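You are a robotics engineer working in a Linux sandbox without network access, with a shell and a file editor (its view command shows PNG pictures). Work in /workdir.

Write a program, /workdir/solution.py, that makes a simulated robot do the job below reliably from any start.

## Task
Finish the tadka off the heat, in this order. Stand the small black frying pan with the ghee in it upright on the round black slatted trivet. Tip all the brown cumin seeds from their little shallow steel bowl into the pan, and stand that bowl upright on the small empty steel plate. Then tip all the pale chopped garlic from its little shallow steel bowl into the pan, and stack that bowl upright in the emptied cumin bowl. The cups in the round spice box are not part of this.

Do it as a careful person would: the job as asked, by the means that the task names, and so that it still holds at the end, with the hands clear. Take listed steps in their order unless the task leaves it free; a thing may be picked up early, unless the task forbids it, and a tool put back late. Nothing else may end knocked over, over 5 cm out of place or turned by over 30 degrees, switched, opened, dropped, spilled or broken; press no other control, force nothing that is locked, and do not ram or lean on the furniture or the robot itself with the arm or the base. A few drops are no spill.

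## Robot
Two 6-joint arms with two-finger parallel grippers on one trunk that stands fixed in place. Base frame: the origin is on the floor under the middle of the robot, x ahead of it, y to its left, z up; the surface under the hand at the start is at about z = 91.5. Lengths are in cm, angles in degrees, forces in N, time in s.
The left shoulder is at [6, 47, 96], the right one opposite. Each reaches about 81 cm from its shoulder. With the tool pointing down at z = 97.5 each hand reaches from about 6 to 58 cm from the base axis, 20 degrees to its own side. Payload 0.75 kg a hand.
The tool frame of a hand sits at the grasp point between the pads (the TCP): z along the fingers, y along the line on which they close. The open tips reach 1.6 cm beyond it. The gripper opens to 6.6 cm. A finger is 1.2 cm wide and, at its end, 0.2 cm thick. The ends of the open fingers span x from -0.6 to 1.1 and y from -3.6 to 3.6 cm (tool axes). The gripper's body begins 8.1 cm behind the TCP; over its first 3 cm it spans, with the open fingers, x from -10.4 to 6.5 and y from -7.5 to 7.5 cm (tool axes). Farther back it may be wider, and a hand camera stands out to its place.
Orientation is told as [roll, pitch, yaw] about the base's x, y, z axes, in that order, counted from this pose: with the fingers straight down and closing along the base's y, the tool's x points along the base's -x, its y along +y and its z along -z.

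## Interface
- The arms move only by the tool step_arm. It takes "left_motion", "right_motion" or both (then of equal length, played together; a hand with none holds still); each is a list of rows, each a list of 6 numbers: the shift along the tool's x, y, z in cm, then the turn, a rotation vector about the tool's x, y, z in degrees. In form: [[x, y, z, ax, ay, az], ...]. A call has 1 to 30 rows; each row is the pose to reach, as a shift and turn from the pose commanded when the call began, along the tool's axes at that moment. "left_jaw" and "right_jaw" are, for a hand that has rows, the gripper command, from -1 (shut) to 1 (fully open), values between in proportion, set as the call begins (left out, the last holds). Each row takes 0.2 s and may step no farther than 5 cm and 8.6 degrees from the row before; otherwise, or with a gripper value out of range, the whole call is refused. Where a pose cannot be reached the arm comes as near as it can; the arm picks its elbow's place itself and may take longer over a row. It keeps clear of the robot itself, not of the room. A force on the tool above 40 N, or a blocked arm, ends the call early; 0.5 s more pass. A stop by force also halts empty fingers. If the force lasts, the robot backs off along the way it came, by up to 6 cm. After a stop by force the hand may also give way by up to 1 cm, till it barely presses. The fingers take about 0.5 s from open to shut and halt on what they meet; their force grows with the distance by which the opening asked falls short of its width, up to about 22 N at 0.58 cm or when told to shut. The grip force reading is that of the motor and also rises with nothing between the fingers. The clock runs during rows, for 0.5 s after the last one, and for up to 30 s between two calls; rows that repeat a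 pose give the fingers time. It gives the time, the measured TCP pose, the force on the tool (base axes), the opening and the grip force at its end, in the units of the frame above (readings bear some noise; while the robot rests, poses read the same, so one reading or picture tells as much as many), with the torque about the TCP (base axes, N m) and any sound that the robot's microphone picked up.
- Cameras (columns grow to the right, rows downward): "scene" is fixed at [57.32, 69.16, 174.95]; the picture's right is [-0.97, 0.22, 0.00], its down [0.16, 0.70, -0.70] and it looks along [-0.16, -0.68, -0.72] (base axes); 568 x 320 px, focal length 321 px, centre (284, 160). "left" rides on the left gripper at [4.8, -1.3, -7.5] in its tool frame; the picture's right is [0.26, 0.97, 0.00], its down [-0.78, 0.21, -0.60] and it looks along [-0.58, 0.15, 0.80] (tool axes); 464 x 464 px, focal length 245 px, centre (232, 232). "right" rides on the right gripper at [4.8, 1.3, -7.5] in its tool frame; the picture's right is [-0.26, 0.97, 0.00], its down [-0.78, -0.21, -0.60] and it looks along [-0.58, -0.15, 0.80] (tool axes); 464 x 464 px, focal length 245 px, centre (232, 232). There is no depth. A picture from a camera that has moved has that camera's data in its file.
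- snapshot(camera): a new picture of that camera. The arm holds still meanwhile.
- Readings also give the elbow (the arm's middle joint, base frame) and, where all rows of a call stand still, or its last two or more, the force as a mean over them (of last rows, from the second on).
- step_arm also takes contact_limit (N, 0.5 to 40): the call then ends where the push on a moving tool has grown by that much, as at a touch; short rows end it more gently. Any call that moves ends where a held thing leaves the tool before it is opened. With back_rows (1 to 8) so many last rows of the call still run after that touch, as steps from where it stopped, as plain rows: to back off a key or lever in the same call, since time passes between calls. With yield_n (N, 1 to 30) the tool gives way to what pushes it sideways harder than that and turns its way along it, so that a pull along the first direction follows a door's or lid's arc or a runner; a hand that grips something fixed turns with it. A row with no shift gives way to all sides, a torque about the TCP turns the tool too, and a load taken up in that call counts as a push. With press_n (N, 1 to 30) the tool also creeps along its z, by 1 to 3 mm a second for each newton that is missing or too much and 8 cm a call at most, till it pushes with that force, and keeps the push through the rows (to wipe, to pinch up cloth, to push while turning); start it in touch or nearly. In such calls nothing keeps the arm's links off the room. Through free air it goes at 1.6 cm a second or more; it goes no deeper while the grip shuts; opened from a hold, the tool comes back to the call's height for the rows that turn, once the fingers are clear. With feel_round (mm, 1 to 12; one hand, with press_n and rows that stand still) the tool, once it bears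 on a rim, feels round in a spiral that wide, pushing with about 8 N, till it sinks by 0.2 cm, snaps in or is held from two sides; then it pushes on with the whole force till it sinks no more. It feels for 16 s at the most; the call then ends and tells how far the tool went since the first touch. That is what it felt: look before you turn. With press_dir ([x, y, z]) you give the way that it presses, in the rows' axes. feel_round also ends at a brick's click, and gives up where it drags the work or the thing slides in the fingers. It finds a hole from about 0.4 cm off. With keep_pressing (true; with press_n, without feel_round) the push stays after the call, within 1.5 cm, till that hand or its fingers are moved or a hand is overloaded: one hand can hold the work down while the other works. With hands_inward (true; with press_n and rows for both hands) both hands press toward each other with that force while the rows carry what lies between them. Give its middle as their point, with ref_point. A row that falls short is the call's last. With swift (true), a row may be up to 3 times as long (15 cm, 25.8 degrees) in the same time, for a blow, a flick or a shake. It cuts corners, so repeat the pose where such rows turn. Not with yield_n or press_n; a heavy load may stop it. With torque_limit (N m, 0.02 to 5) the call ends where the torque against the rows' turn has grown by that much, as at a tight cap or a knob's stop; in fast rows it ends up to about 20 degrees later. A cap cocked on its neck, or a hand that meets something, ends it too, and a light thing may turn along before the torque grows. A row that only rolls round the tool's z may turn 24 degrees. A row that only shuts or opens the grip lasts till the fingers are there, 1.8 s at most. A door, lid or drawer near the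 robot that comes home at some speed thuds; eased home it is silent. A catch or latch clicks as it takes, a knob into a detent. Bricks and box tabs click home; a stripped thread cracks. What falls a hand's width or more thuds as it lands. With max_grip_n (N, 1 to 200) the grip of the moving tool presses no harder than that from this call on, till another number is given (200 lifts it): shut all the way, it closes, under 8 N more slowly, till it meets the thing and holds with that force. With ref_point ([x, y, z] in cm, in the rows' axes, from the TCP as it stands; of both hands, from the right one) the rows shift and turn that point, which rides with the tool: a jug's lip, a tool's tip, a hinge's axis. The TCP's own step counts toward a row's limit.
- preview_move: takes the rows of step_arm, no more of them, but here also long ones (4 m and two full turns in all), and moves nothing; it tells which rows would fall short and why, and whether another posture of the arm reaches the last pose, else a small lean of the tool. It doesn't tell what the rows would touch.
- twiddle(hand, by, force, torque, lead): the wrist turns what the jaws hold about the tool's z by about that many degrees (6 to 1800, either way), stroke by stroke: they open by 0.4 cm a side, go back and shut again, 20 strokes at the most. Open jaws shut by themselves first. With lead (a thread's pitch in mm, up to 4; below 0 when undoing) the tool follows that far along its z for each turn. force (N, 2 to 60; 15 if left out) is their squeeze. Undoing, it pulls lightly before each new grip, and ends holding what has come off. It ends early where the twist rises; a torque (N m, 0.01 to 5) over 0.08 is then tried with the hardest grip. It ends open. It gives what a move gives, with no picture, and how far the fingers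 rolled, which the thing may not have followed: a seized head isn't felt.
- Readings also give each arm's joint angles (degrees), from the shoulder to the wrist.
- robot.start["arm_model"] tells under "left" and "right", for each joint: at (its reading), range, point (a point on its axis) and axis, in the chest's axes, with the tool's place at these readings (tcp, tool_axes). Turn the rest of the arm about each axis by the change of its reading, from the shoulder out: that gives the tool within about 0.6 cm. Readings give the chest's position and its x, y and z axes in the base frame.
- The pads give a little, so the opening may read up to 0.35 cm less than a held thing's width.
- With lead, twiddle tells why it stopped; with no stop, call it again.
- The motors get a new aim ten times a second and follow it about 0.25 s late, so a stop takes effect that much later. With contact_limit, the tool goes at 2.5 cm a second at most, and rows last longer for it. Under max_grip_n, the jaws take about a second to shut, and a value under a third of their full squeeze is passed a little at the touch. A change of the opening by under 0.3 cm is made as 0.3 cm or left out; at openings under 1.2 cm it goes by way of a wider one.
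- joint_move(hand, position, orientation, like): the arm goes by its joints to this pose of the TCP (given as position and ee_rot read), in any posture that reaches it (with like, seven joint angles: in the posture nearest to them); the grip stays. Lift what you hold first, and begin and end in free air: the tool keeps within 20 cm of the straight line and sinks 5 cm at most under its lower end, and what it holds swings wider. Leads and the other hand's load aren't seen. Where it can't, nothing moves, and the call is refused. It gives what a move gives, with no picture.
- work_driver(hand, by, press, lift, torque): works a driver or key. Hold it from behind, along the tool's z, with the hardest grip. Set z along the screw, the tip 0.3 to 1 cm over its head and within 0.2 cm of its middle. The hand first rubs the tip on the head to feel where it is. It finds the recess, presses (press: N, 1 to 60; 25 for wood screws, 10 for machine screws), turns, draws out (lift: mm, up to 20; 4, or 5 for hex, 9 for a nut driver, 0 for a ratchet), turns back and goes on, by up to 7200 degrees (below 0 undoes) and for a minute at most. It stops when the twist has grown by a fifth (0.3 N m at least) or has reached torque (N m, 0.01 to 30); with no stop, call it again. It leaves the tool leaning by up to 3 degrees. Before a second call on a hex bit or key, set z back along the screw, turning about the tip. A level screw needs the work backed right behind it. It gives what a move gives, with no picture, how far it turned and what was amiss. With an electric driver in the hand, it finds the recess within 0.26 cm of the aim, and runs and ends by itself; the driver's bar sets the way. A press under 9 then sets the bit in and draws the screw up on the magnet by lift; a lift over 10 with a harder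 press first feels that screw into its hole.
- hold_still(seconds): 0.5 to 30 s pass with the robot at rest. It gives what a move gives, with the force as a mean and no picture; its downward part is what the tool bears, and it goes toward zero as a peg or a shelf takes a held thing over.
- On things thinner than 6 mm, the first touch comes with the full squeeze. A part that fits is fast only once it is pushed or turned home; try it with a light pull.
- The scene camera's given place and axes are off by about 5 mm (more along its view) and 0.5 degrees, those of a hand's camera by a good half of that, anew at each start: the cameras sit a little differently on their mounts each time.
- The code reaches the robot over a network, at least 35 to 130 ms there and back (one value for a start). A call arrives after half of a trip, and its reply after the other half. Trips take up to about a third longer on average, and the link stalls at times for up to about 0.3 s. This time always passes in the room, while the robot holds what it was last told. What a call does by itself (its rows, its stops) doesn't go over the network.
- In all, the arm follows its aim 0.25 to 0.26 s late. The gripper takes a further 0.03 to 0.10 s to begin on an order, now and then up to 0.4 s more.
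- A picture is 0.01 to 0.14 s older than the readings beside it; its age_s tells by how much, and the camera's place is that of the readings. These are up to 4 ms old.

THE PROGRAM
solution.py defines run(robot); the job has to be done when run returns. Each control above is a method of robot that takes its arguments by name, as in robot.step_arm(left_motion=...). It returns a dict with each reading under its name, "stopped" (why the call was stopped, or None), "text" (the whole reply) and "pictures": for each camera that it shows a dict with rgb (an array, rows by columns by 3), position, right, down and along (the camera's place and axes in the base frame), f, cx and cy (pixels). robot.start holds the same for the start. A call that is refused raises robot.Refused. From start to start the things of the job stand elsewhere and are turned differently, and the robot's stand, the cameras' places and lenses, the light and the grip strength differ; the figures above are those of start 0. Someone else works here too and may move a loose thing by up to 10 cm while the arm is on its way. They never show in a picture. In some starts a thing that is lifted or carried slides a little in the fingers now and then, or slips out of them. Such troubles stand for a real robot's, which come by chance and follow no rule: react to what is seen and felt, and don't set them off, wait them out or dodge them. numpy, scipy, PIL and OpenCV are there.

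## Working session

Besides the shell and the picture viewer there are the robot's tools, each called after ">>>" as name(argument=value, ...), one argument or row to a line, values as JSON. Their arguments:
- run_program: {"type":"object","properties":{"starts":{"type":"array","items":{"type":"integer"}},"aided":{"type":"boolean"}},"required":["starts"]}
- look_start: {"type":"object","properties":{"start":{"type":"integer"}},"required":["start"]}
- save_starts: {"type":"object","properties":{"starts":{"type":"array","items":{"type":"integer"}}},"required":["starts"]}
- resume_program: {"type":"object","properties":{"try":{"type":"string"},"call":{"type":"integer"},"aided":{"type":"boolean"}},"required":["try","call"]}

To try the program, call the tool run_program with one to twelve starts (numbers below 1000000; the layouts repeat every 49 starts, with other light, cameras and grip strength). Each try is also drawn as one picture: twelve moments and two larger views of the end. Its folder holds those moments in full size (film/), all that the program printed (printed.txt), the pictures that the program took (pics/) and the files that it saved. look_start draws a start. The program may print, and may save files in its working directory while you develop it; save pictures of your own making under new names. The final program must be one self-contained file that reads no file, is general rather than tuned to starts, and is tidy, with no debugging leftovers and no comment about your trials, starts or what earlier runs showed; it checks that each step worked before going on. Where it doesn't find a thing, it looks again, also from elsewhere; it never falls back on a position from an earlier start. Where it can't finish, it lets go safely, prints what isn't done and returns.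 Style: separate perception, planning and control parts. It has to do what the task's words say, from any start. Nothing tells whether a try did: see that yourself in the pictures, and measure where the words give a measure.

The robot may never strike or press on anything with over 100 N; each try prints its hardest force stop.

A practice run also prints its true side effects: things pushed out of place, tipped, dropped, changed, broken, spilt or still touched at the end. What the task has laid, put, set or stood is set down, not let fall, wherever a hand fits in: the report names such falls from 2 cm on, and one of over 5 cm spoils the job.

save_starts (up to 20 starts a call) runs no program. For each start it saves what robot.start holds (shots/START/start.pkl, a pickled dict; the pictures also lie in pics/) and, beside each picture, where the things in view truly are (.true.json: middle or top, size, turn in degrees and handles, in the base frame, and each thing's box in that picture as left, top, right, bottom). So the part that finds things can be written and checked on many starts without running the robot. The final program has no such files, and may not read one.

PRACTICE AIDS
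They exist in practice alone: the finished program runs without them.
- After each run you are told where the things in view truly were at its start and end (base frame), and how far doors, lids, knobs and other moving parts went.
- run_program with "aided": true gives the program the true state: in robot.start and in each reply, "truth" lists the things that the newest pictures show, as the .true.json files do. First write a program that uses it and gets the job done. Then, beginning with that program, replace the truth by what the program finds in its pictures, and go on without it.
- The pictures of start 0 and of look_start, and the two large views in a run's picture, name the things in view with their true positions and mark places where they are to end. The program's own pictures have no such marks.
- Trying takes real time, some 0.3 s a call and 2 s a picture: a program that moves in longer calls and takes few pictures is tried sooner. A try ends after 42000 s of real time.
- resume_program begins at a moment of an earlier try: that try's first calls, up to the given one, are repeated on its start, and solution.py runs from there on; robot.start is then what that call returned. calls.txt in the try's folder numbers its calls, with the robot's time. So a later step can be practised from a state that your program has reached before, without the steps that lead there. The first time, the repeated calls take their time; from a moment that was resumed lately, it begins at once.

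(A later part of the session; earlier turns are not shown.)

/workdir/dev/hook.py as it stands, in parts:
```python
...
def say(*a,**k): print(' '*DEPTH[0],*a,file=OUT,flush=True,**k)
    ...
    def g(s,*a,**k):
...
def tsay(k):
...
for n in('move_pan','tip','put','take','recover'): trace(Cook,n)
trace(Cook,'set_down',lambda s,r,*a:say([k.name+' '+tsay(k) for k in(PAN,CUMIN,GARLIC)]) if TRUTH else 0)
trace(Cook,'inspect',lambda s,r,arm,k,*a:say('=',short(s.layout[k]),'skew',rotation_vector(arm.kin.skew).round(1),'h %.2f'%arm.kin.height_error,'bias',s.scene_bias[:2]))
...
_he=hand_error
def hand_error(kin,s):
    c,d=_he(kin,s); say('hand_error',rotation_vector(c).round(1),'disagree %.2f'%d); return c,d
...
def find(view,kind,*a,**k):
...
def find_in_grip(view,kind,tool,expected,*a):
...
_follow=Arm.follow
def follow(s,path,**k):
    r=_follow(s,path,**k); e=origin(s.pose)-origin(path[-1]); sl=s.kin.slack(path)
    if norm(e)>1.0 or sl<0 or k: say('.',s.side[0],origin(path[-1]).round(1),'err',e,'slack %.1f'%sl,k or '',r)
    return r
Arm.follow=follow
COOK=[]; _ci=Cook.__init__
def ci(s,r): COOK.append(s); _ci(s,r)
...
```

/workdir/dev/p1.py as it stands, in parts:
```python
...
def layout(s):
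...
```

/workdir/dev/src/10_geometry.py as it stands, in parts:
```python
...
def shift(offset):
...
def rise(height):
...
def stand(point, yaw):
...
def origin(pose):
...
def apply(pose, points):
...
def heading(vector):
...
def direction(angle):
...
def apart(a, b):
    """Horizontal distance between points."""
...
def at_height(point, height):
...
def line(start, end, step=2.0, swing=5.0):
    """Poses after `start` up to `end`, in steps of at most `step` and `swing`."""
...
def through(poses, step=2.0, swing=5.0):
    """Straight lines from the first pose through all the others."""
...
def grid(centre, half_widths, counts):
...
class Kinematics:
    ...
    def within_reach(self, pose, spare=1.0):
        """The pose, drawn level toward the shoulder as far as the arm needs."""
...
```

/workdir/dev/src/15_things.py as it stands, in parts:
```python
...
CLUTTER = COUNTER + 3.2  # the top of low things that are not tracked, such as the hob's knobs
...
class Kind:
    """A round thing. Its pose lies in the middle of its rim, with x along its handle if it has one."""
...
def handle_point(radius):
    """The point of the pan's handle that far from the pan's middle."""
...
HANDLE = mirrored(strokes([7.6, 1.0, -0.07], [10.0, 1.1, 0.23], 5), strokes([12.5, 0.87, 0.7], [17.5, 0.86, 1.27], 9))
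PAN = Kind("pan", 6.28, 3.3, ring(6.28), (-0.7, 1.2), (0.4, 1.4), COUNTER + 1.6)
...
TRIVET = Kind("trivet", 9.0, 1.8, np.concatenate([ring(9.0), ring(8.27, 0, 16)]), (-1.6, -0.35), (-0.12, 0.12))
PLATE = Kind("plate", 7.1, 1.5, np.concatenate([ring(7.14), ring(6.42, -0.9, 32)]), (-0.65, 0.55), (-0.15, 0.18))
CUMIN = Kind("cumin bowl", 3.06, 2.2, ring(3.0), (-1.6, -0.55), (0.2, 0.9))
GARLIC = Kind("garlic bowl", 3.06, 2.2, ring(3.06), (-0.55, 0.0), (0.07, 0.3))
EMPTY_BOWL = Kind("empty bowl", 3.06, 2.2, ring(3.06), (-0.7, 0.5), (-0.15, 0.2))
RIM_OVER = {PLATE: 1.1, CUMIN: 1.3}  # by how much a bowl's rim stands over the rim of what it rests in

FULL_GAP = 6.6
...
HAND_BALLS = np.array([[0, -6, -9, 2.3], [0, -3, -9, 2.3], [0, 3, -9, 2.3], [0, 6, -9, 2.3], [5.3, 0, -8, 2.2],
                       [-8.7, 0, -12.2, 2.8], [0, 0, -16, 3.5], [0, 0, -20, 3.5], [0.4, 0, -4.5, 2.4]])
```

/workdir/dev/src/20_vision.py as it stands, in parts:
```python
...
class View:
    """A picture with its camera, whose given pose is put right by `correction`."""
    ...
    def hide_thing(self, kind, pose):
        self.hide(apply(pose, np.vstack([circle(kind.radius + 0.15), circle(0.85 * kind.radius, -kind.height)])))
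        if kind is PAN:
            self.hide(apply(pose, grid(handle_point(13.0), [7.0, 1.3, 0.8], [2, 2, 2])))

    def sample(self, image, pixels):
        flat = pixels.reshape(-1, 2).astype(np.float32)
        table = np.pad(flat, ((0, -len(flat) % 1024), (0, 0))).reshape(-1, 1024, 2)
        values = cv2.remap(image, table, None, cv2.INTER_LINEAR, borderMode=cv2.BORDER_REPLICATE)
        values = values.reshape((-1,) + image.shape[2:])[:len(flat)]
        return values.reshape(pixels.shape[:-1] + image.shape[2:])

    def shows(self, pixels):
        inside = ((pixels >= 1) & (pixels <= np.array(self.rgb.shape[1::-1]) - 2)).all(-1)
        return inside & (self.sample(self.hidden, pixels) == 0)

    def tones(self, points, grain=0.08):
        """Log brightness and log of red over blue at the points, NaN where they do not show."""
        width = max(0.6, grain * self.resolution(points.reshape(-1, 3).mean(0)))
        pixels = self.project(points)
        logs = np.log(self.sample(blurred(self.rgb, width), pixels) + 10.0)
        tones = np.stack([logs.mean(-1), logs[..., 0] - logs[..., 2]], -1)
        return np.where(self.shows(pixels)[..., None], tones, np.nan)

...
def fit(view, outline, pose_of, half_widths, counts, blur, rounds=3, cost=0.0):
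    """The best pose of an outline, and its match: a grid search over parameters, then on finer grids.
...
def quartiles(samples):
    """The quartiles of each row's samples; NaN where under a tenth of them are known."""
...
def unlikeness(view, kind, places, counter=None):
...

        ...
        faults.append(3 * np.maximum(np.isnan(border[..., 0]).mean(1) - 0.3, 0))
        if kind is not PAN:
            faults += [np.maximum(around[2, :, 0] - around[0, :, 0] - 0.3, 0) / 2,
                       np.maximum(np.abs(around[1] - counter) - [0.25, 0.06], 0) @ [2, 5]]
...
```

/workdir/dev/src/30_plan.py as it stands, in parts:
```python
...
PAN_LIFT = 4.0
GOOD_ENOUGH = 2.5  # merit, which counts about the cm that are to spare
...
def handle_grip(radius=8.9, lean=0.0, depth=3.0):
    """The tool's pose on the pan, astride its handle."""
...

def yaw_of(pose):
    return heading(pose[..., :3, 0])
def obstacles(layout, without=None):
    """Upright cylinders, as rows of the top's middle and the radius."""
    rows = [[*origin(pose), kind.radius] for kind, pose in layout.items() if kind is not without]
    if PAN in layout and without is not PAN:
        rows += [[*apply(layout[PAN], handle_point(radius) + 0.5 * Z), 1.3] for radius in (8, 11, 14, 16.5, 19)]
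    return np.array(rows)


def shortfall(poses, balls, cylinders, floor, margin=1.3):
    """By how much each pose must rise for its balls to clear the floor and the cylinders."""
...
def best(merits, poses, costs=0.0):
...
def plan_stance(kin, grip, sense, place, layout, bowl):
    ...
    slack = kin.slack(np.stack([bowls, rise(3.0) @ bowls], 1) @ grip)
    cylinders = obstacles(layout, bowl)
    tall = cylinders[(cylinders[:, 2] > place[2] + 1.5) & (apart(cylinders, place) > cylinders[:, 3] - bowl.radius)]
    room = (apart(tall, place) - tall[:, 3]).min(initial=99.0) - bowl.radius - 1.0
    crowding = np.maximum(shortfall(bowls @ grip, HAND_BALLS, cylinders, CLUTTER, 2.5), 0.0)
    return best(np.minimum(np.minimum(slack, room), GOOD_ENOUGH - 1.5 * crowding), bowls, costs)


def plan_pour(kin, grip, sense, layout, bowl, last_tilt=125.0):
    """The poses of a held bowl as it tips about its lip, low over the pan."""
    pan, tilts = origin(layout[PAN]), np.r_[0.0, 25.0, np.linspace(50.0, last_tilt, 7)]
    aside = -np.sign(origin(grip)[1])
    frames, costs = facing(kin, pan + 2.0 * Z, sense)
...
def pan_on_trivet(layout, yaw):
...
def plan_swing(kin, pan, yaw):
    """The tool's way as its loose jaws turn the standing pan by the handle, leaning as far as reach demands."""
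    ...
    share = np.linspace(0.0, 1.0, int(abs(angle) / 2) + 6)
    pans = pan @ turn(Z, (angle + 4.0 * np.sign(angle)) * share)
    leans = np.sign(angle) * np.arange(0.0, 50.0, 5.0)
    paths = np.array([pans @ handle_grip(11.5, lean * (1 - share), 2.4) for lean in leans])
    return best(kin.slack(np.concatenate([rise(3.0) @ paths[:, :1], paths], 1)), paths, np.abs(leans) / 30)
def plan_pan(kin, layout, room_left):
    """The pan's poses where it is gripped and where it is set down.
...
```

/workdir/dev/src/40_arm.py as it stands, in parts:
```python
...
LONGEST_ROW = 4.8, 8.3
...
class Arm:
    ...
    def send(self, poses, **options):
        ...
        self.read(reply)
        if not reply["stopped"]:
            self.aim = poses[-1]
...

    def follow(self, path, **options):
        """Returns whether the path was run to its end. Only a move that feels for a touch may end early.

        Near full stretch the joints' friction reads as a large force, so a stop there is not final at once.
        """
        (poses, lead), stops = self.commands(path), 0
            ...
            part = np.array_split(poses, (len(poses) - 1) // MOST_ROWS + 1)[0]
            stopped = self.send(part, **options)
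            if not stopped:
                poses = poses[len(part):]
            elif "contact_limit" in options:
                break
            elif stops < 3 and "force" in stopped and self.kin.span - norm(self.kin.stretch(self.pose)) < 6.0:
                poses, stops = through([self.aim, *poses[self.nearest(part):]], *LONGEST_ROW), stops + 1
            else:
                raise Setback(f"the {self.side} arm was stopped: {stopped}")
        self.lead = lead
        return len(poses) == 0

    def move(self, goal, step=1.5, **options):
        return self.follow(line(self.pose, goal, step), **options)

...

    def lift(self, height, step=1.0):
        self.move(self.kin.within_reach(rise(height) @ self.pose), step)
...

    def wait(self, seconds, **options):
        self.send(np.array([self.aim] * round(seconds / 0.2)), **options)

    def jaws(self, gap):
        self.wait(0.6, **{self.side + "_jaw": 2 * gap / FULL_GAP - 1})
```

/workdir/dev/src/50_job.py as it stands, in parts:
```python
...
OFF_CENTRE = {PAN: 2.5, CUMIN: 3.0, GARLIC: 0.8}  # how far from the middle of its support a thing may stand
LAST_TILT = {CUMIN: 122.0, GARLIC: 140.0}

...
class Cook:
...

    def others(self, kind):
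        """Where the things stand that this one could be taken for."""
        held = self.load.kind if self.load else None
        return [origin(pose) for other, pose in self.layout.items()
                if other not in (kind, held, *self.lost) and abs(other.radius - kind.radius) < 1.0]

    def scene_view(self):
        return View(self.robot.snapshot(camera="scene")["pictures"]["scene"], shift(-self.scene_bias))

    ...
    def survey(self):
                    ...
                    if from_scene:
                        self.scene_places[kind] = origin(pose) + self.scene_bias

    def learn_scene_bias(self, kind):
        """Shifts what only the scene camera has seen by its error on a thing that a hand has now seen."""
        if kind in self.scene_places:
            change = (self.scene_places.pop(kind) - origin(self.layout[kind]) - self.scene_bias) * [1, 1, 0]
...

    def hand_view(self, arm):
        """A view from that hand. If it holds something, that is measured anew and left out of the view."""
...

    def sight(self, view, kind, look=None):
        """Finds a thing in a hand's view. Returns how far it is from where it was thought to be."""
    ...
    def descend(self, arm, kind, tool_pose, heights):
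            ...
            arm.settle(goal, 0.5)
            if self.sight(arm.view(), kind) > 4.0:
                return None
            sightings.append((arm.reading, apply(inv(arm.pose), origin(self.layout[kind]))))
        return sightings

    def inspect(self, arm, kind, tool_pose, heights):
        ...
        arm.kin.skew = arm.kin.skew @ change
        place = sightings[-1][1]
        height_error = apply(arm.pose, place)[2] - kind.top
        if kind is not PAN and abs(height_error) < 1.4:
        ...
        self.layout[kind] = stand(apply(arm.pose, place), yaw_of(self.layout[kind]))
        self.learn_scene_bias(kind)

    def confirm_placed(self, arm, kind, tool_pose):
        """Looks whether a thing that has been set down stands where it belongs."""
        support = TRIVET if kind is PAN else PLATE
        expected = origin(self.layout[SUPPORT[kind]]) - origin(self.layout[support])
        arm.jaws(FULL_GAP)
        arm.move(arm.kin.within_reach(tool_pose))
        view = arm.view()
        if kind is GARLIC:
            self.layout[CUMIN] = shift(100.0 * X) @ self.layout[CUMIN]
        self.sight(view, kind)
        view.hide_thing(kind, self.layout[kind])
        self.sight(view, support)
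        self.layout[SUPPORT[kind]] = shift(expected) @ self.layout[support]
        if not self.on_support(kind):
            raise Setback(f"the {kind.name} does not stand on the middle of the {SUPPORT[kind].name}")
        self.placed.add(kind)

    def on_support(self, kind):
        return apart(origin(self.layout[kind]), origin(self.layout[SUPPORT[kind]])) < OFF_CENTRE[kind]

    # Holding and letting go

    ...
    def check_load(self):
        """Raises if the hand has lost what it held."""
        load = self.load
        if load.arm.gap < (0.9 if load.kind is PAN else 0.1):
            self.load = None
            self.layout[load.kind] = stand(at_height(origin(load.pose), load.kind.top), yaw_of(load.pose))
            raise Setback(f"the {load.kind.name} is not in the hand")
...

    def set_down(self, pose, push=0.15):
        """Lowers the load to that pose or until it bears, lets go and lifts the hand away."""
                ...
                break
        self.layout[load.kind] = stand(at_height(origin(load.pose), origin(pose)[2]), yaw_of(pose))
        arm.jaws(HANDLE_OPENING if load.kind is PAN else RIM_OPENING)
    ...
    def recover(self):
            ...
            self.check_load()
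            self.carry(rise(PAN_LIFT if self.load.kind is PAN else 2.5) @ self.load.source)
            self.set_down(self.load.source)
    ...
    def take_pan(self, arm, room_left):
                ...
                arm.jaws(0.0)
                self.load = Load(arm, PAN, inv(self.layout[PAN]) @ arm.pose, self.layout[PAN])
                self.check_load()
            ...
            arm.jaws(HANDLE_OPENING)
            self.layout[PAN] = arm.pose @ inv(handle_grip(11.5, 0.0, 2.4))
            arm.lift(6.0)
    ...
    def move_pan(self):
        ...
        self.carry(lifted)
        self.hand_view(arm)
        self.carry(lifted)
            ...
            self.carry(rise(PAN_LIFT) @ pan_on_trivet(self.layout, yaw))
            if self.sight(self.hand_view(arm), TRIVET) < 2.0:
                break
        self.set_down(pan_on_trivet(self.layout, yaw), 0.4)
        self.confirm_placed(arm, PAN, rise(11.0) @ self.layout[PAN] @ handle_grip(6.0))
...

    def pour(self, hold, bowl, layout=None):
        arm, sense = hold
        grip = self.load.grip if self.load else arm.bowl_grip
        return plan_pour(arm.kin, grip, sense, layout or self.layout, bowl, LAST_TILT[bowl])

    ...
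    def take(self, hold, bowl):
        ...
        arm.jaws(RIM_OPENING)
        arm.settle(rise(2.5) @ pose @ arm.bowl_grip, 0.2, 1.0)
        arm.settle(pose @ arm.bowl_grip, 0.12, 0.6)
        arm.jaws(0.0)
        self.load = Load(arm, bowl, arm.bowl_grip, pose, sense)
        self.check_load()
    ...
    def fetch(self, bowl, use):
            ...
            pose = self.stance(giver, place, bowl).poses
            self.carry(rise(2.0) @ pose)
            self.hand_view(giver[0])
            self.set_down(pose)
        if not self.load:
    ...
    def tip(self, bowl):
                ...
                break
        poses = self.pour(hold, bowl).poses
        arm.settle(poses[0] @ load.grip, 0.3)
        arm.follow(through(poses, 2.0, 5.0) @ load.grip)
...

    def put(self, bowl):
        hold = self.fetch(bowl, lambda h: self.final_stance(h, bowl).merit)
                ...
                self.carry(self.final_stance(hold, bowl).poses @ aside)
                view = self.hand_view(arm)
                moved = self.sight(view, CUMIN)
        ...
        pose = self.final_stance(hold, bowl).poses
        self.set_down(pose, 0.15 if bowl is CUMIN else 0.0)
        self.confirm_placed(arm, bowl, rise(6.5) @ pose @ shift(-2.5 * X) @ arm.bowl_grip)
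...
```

```bash
cd /workdir/dev; cat > sub.py <<'E'
def sub(path,a,b):
    path='/workdir/dev/'+path
    s=open(path).read(); assert s.count(a)==1,(path,s.count(a),a); open(path,'w').write(s.replace(a,b))
def cut(path,a,b,new):
    path='/workdir/dev/'+path
    s=open(path).read(); i=s.index(a); j=s.index(b,i) if b else len(s); open(path,'w').write(s[:i]+new+s[j:])
E
python - <<'E'
from sub import *
p='src/15_things.py'
sub(p,"RIM_OVER = {PLATE: 1.1, CUMIN: 1.3}","HOB = Kind(\"hob\", 14.5, 1.3, None, (), ())  # its pose is at the pan's burner, and it runs on to the left\nRIM_OVER = {PLATE: 1.1, CUMIN: 1.7}")
p='src/20_vision.py'
cut(p,"    if kind is not PAN:\n        pose, match = fit(view, kind.outline, pose_of, [1.2","def hand_error",'''    if kind is PAN:
        pose, match = fit(view, np.concatenate([kind.outline, HANDLE]), pose_of, [1.0, 0.25, 0.9, 4.0, 14.0],
                          [7, 3, 7, 3, 13], 4.0, 4, cost=0.06)
        return pose if match > 1.0 else None
    for tilts, counts in (([0.0, 0.0], [13, 9, 9, 1, 1]), ([12.0, 24.0], [9, 3, 7, 5, 7])):
        pose, match = fit(view, kind.outline, pose_of, [1.2, 0.7, 1.0, *tilts], counts, 3.0, 4,
                          cost=np.array([0.05, 0.05, 0.15, 0.1, 0.1]))
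        if match > 0.9:
            return pose
    return None


def holds_food(view, bowl):
    """Whether the floor of the bowl at that pose looks grainy rather than smooth."""
    floor = grid(0.0, [2.2, 2.2, 0.0], [25, 25, 1])
    floor = apply(bowl, floor[norm(floor, axis=1) < 2.2] - 1.9 * Z)
    grain = np.abs(view.tones(floor, 0.03) - view.tones(floor, 0.15))
    return quartiles(grain[None])[2, 0, 0] > 0.055


''')
p='src/30_plan.py'
sub(p,'''    if PAN in layout and without is not PAN:
        rows += [[*apply(layout[PAN], handle_point(radius) + 0.5 * Z), 1.3] for radius in (8, 11, 14, 16.5, 19)]
''','''    rows += [[*apply(layout[PAN], handle_point(radius) + 0.5 * Z), 1.3] for radius in (8, 11, 14, 16.5, 19)]
    rows += [[*origin(layout[HOB]) + y * Y, HOB.radius] for y in range(5, 50, 5)]
''')
cut(p,"    cylinders = obstacles(layout, bowl)\n    tall","def plan_pour",'''    cylinders = obstacles(layout, bowl)
    beside = cylinders[apart(cylinders, place) > cylinders[:, 3] - bowl.radius + 0.5]
    tall = beside[beside[:, 2] > place[2] + 1.5]
    room = (apart(tall, place) - tall[:, 3]).min(initial=99.0) - bowl.radius - 1.0
    finger = apply(bowls, [[0.0, 1.5 * np.sign(origin(grip)[1]) * bowl.radius, 0.0]])
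    finger_room = (apart(finger, beside) - beside[:, 3]).min(1) - 0.5
    crowding = np.maximum(shortfall(bowls @ grip, HAND_BALLS, cylinders, CLUTTER, 2.5), 0.0)
    return best(np.min([slack, finger_room, GOOD_ENOUGH - 1.5 * crowding], 0).clip(max=room), bowls, costs)


''')
sub(p,"def yaw_of(pose):",'''def swing_grip(lean=0.0):
    return handle_grip(9.3, lean, 2.4)


def yaw_of(pose):''')
sub(p,"pans @ handle_grip(11.5, lean * (1 - share), 2.4)","pans @ swing_grip(lean * (1 - share))")
sub(p,"(angle + 4.0 * np.sign(angle))","(angle + 5.0 * np.sign(angle))")
p='src/40_arm.py'
sub(p,'''        """Returns whether the path was run to its end. Only a move that feels for a touch may end early.

        Near full stretch the joints' friction reads as a large force, so a stop there is not final at once.
        """''','''        """Runs a path. Near full stretch friction reads as a large force, so a stop there is not final at once."""''')
sub(p,"def follow(self, path, **options):","def follow(self, path):")
sub(p,"self.send(part, **options)","self.send(part)")
sub(p,'''            elif "contact_limit" in options:
                break
''','')
sub(p,"        self.lead = lead\n        return len(poses) == 0\n","        self.lead = lead\n")
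sub(p,'''    def move(self, goal, step=1.5, **options):
        return self.follow(line(self.pose, goal, step), **options)''','''    def move(self, goal, step=1.5):
        self.follow(line(self.pose, goal, step))''')
cut(p,'''        if not reply["stopped"]:''',"    def follow",'''        self.aim = self.reading if reply["stopped"] else poses[-1]
        return reply["stopped"]

''')
sub(p,'''                poses, stops = through([self.aim, *poses[self.nearest(part):]], *LONGEST_ROW), stops + 1
            else:
''','''                reached = np.argmin(norm(origin(part) - origin(self.reading), axis=1))
                poses, stops = through([self.aim, *poses[reached:]], *LONGEST_ROW), stops + 1
            else:
                self.lead = np.zeros(6)
''')
sub(p,"    def lift(self",'''    def lower(self, goal, beyond):
        """Goes down to the goal, and up to `beyond` under it, until something holds the tool back. Then eases off."""
        self.settle(rise(2.2) @ goal, 0.15, 0.6)
        self.move(rise(1.0) @ goal, 0.4)
        heights = [np.inf, np.inf, origin(self.pose)[2] - origin(goal)[2]]
        for _ in range(10):
            if self.send(np.array([rise(-0.25) @ self.aim, rise(-0.5) @ self.aim])):
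                break
            heights.append(origin(self.pose)[2] - origin(goal)[2])
            if heights[-1] < -beyond or heights[-3 if heights[-1] < 0.5 else -4] - heights[-1] < 0.3:
                self.send(np.array([rise(0.8) @ self.aim, rise(1.6) @ self.aim]))
                break
        self.lead = np.zeros(6)

    def lift(self''')
cut(p,"    def wait(self",None,'''    def wait(self, seconds, **options):
        return self.send(np.array([self.aim] * round(seconds / 0.2)), **options)

    def jaws(self, gap):
        for _ in range(3):
            if not self.wait(0.6, **{self.side + "_jaw": 2 * gap / FULL_GAP - 1}):
                break

''')
p='src/50_job.py'
sub(p,"LAST_TILT =","HELD_GAP = {PAN: (0.9, 2.5), CUMIN: (0.1, 0.9), GARLIC: (0.1, 0.9)}\nDEEP_PINCH = 0.45  # the least gap with a bowl's curved wall well up between the pads\nLAST_TILT =")
cut(p,"    def others(self","    def scene_view",'''    def others(self, kind):
        """Where the things stand that this one could be taken for."""
        gone = (kind, *self.lost, *([self.load.kind] if self.load else []))
        places = [origin(pose) for other, pose in self.layout.items()
                  if other not in gone and abs(other.radius - kind.radius) < 1.0]
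        return [place for place in places if kind in self.lost or apart(place, origin(self.layout[kind])) > 3.5]

''')
sub(p,'''                        self.scene_places[kind] = origin(pose) + self.scene_bias
''','''                        self.scene_places[kind] = origin(pose) + self.scene_bias
        if HOB not in self.layout:
            self.layout[HOB] = shift(at_height(origin(self.layout[PAN]), HOB.top))
            self.scene_places[HOB] = origin(self.layout[HOB])
''')
sub(p,'''            if self.sight(arm.view(), kind) > 4.0:
                return None
            sightings.append((arm.reading, apply(inv(arm.pose), origin(self.layout[kind]))))
        return sightings
''','''            moved = self.sight(arm.view(), kind)
            sightings.append((arm.reading, apply(inv(arm.pose), origin(self.layout[kind]))))
            self.locate(arm, kind, sightings[-1][1])
            if moved > 4.0:
                return None
        return sightings

    def locate(self, arm, kind, place):
        """Notes a thing's place in the tool's frame. Its known height corrects the height of the hand."""
        arm.kin.height_error = np.clip(arm.kin.height_error + apply(arm.pose, place)[2] - kind.top, -3.5, 3.5)
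        self.layout[kind] = stand(apply(arm.pose, place), yaw_of(self.layout[kind]))
''')
cut(p,"        place = sightings[-1][1]\n","        self.learn_scene_bias(kind)","        self.locate(arm, kind, sightings[-1][1])\n")
cut(p,"    def confirm_placed","    def on_support",'''    def confirm_placed(self, arm, kind, tool_pose):
        """Looks whether a thing that has been set down stands where it belongs."""
        base = TRIVET if kind is PAN else PLATE
        support = origin(self.layout[SUPPORT[kind]]) - origin(self.layout[base])
        arm.jaws(FULL_GAP)
        arm.move(arm.kin.within_reach(tool_pose))
        view = arm.view()
        self.sight(view, kind)
        view.hide_thing(kind, self.layout[kind])
        self.sight(view, base)
        self.layout[SUPPORT[kind]] = shift(support) @ self.layout[base]
        place = origin(self.layout[kind])
        if kind is GARLIC and place[2] < origin(self.layout[PLATE])[2] + 1.8:
            stray = find(view, EMPTY_BOWL, place, [12.0, 12.0, 1.0], [place])
            if stray is not None:
                self.layout[kind] = stray
        if not self.on_support(kind):
            raise Setback(f"the {kind.name} does not stand on the middle of the {SUPPORT[kind].name}")
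        self.placed.add(kind)

''')
sub(p,'''        load = self.load
        if load.arm.gap < (0.9 if load.kind is PAN else 0.1):
''','''        load = self.load
        least, most = HELD_GAP[load.kind]
        if not least < load.arm.gap < most:
''')
cut(p,"    def set_down","        self.layout[load.kind] = stand(at_height(origin(load.pose), origin(pose)[2])",'''    def set_down(self, pose):
        """Lowers the load until it bears, lets go and lifts the hand away."""
        load, arm = self.load, self.load.arm
        arm.lower(pose @ load.grip, 1.0 if load.kind is PAN else 2.5)
        self.check_load()
''')
sub(p,"rise(PAN_LIFT if self.load.kind is PAN else 2.5)","rise(PAN_LIFT if self.load.kind is PAN else 3.0)")
sub(p,"Load(arm, PAN, inv(self.layout[PAN]) @ arm.pose, self.layout[PAN])","Load(arm, PAN, handle_grip(), self.layout[PAN])")
sub(p,"inv(handle_grip(11.5, 0.0, 2.4))","inv(swing_grip())")
sub(p,"self.set_down(pan_on_trivet(self.layout, yaw), 0.4)","self.set_down(pan_on_trivet(self.layout, yaw))")
sub(p,'''        arm.settle(rise(2.5) @ pose @ arm.bowl_grip, 0.2, 1.0)
        arm.settle(pose @ arm.bowl_grip, 0.12, 0.6)
        arm.jaws(0.0)
''','''        arm.settle(rise(3.5) @ pose @ arm.bowl_grip, 0.2, 1.0)
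        arm.settle(pose @ arm.bowl_grip, 0.12, 0.6)
        arm.jaws(0.0)
        if 0.0 < arm.gap < DEEP_PINCH:
            arm.jaws(RIM_OPENING)
            arm.settle(rise(-0.35) @ arm.pose, 0.12, 0.2)
            arm.jaws(0.0)
''')
sub(p,"self.carry(rise(2.0) @ pose)","self.carry(rise(3.0) @ pose)")
sub(p,'''    def pour(self, hold, bowl, layout=None):''','''    def pour(self, hold, bowl, layout=None, further=0.0):''')
sub(p,"bowl, LAST_TILT[bowl])","bowl, LAST_TILT[bowl] + further)")
cut(p,"        poses = self.pour(hold, bowl).poses\n","    def put(",'''        for further in (0.0, 10.0, 20.0):
            poses = self.pour(hold, bowl, further=further).poses
            arm.settle(poses[0] @ load.grip, 0.3)
            arm.follow(through(poses, 2.0, 5.0) @ load.grip)
            arm.wait(1.6)
            self.check_load()
            arm.follow(through(poses[::-1], 2.0, 7.0) @ load.grip)
            self.check_load()
            view = arm.view()
            if not holds_food(view, load.pose):
                self.emptied.add(bowl)
                return self.measure_grip(view)
        raise Setback(f"the {bowl.name} does not come empty")

''')
cut(p,"    def hand_view","    def sight",'''    def measure_grip(self, view):
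        load = self.load
        pose = find_in_grip(view, load.kind, load.arm.pose, load.pose)
        if pose is not None:
            load.grip = inv(pose) @ load.arm.pose

    def view_past_load(self):
        """A view from the hand that holds something, which is measured anew and then left out of it."""
        view = self.load.arm.view()
        self.measure_grip(view)
        view.hide_thing(self.load.kind, self.load.pose)
        return view

''')
s=open('src/50_job.py').read()
s=s.replace("self.sight(self.hand_view(arm)","self.sight(self.view_past_load()").replace("view = self.hand_view(arm)","view = self.view_past_load()").replace("self.hand_view(arm)","self.measure_grip(arm.view())").replace("self.hand_view(giver[0])","self.measure_grip(giver[0].view())")
s=s.replace("self.set_down(pose, 0.15 if bowl is CUMIN else 0.0)","self.set_down(pose)")
open('src/50_job.py','w').write(s)
p='hook.py'
sub(p,"""def follow(s,path,**k):
    r=_follow(s,path,**k); e=""","""def follow(s,path,**k):
    r=_follow(s,path); e=""")
sub(p,"if norm(e)>1.0 or sl<0 or k:","if norm(e)>1.4 or sl<0:")
sub(p,"COOK=[];","""_jaws=Arm.jaws
def jaws(s,g):
    L=COOK[0].load; b=tsay(L.kind) if L else ''; _jaws(s,g)
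    if g==0: say('shut gap',s.gap)
    elif L: say('release',b)
Arm.jaws=jaws
_lower=Arm.lower
def lower(s,goal,b):
    _lower(s,goal,b); say('lowered to',origin(s.pose)-origin(goal))
Arm.lower=lower
_hf=holds_food
def holds_food(v,b):
    r=_hf(v,b); say('food #%d'%v.no,r); return r
COOK=[];""")
sub(p,"say([k.name+' '+tsay(k) for k in(PAN,CUMIN,GARLIC)]) if TRUTH else 0","say('ends',*[k.name[0]+' '+tsay(k)[5:] for k in(PAN,CUMIN,GARLIC)]) if TRUTH else 0")
E
./build.sh; cat > t1.py <<'E'
from env import *
a,b=[],[]
for r in sorted(glob.glob('/workdir/runs/01[12]_*/log.pkl')):
    for e in pickle.load(open(r,'rb')):
        for name,p,x in e['fits']:
            if np.shape(x[0])==(4,4) and p is not None and name!='pan':
                v=View(e['picture'],e['correction']); v.hidden=e['hidden']
                floor=grid(0.0,[2.2,2.2,0.0],[25,25,1]); floor=apply(p,floor[norm(floor,axis=1)<2.2]-1.9*Z)
                (a if name[0]=='e' else b).append(quartiles(np.abs(v.tones(floor,.03)-v.tones(floor,.15))[None])[2,0,0])
print('empty',max(a),'full',min(b))
TN={PAN:'small frying pan',TRIVET:'trivet',PLATE:'chilli plate',CUMIN:'cumin bowl',GARLIC:'garlic bowl'}
class R: pass
mount_error=lambda *a:np.eye(4)
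for s in range(40):
    st,tr=load(s)
    if not all(n in tr for n in TN.values()): continue
    r=R(); r.start=st; c=Cook(r); c.lost=set()
    c.layout={k:stand(at_height(tr[n]['centre'],k.top),0.) for k,n in TN.items()}
    c.layout[PAN]=stand(origin(c.layout[PAN])-6.65*direction(96.),96.); c.layout[HOB]=shift(at_height(origin(c.layout[PAN]),HOB.top))
    kin=c.arms[0].kin; toward=heading(kin.shoulder-origin(c.layout[TRIVET]))
    p=plan_pan(kin,c.layout,{y:c.room_left(y) for y in toward+np.arange(-100.,101,10)}); y0,y1=yaw_of(p.poses); sw=plan_swing(kin,c.layout[PAN],y0)
    c.layout[PAN]=p.poses[1]
    f=lambda g:' '.join('%4.1f'%max(g(h).merit,-9) for h in c.holds[:2])
    if min(p.merit,sw.merit)<2.0 or s in(1,4): print(s,'pan %.1f %3.0f>%3.0f sw %.1f lean %.0f'%(p.merit,y0,y1,sw.merit,np.degrees(np.arcsin(sw.poses[0][2,1]))),'| take',f(lambda h:c.stance(h,origin(c.layout[GARLIC]),GARLIC)),'| pour',f(lambda h:c.pour(h,GARLIC)))
E
python t1.py
```

```text
empty 0.027172565 full 0.09277582
1 pan 1.0  96> 99 sw 0.2 lean 0 | take  2.5  2.5 | pour  2.5  1.6
4 pan 2.5 120>120 sw 2.5 lean -30 | take -1.5  2.5 | pour  2.5  2.5
9 pan 2.0  96> 65 sw 1.1 lean 0 | take  2.5  2.5 | pour  2.5  2.1
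14 pan 2.0  96> 94 sw 1.1 lean 0 | take  2.5  2.5 | pour  2.3  2.5
15 pan 0.9  96> 95 sw 0.2 lean 0 | take -0.6  2.5 | pour  2.5  2.5
16 pan 2.0  96>104 sw 1.1 lean 0 | take -0.5  2.5 | pour  2.5  2.2
18 pan 2.0  96>101 sw 1.1 lean 0 | take -1.1  2.5 | pour  2.5  2.5
19 pan 1.8 132> 67 sw 2.5 lean -45 | take  2.5  2.5 | pour  2.1  2.5
20 pan 2.5  96> 68 sw 1.8 lean 0 | take  2.5  2.5 | pour  2.5  1.4
23 pan 2.0  96> 98 sw 1.1 lean 0 | take  2.5  2.5 | pour  2.5  2.5
25 pan 2.0  96> 79 sw 1.1 lean 0 | take  2.5  2.5 | pour  2.5  2.4
34 pan 0.9  96>105 sw 0.2 lean 0 | take -1.5  1.2 | pour  2.5  2.5
37 pan 2.0  96> 94 sw 1.2 lean 0 | take  2.0  2.5 | pour  2.5  2.5
39 pan 2.5  96>127 sw 1.8 lean 0 | take -0.4  2.5 | pour  2.5  2.0
```

```bash
cd /workdir; wc -l dev/src/*.py dev/hook.py solution.py
```

```text
    15 dev/src/00_head.py
   184 dev/src/10_geometry.py
    54 dev/src/15_things.py
   234 dev/src/20_vision.py
   173 dev/src/30_plan.py
   123 dev/src/40_arm.py
   440 dev/src/50_job.py
   103 dev/hook.py
  1326 solution.py
  2652 total
```

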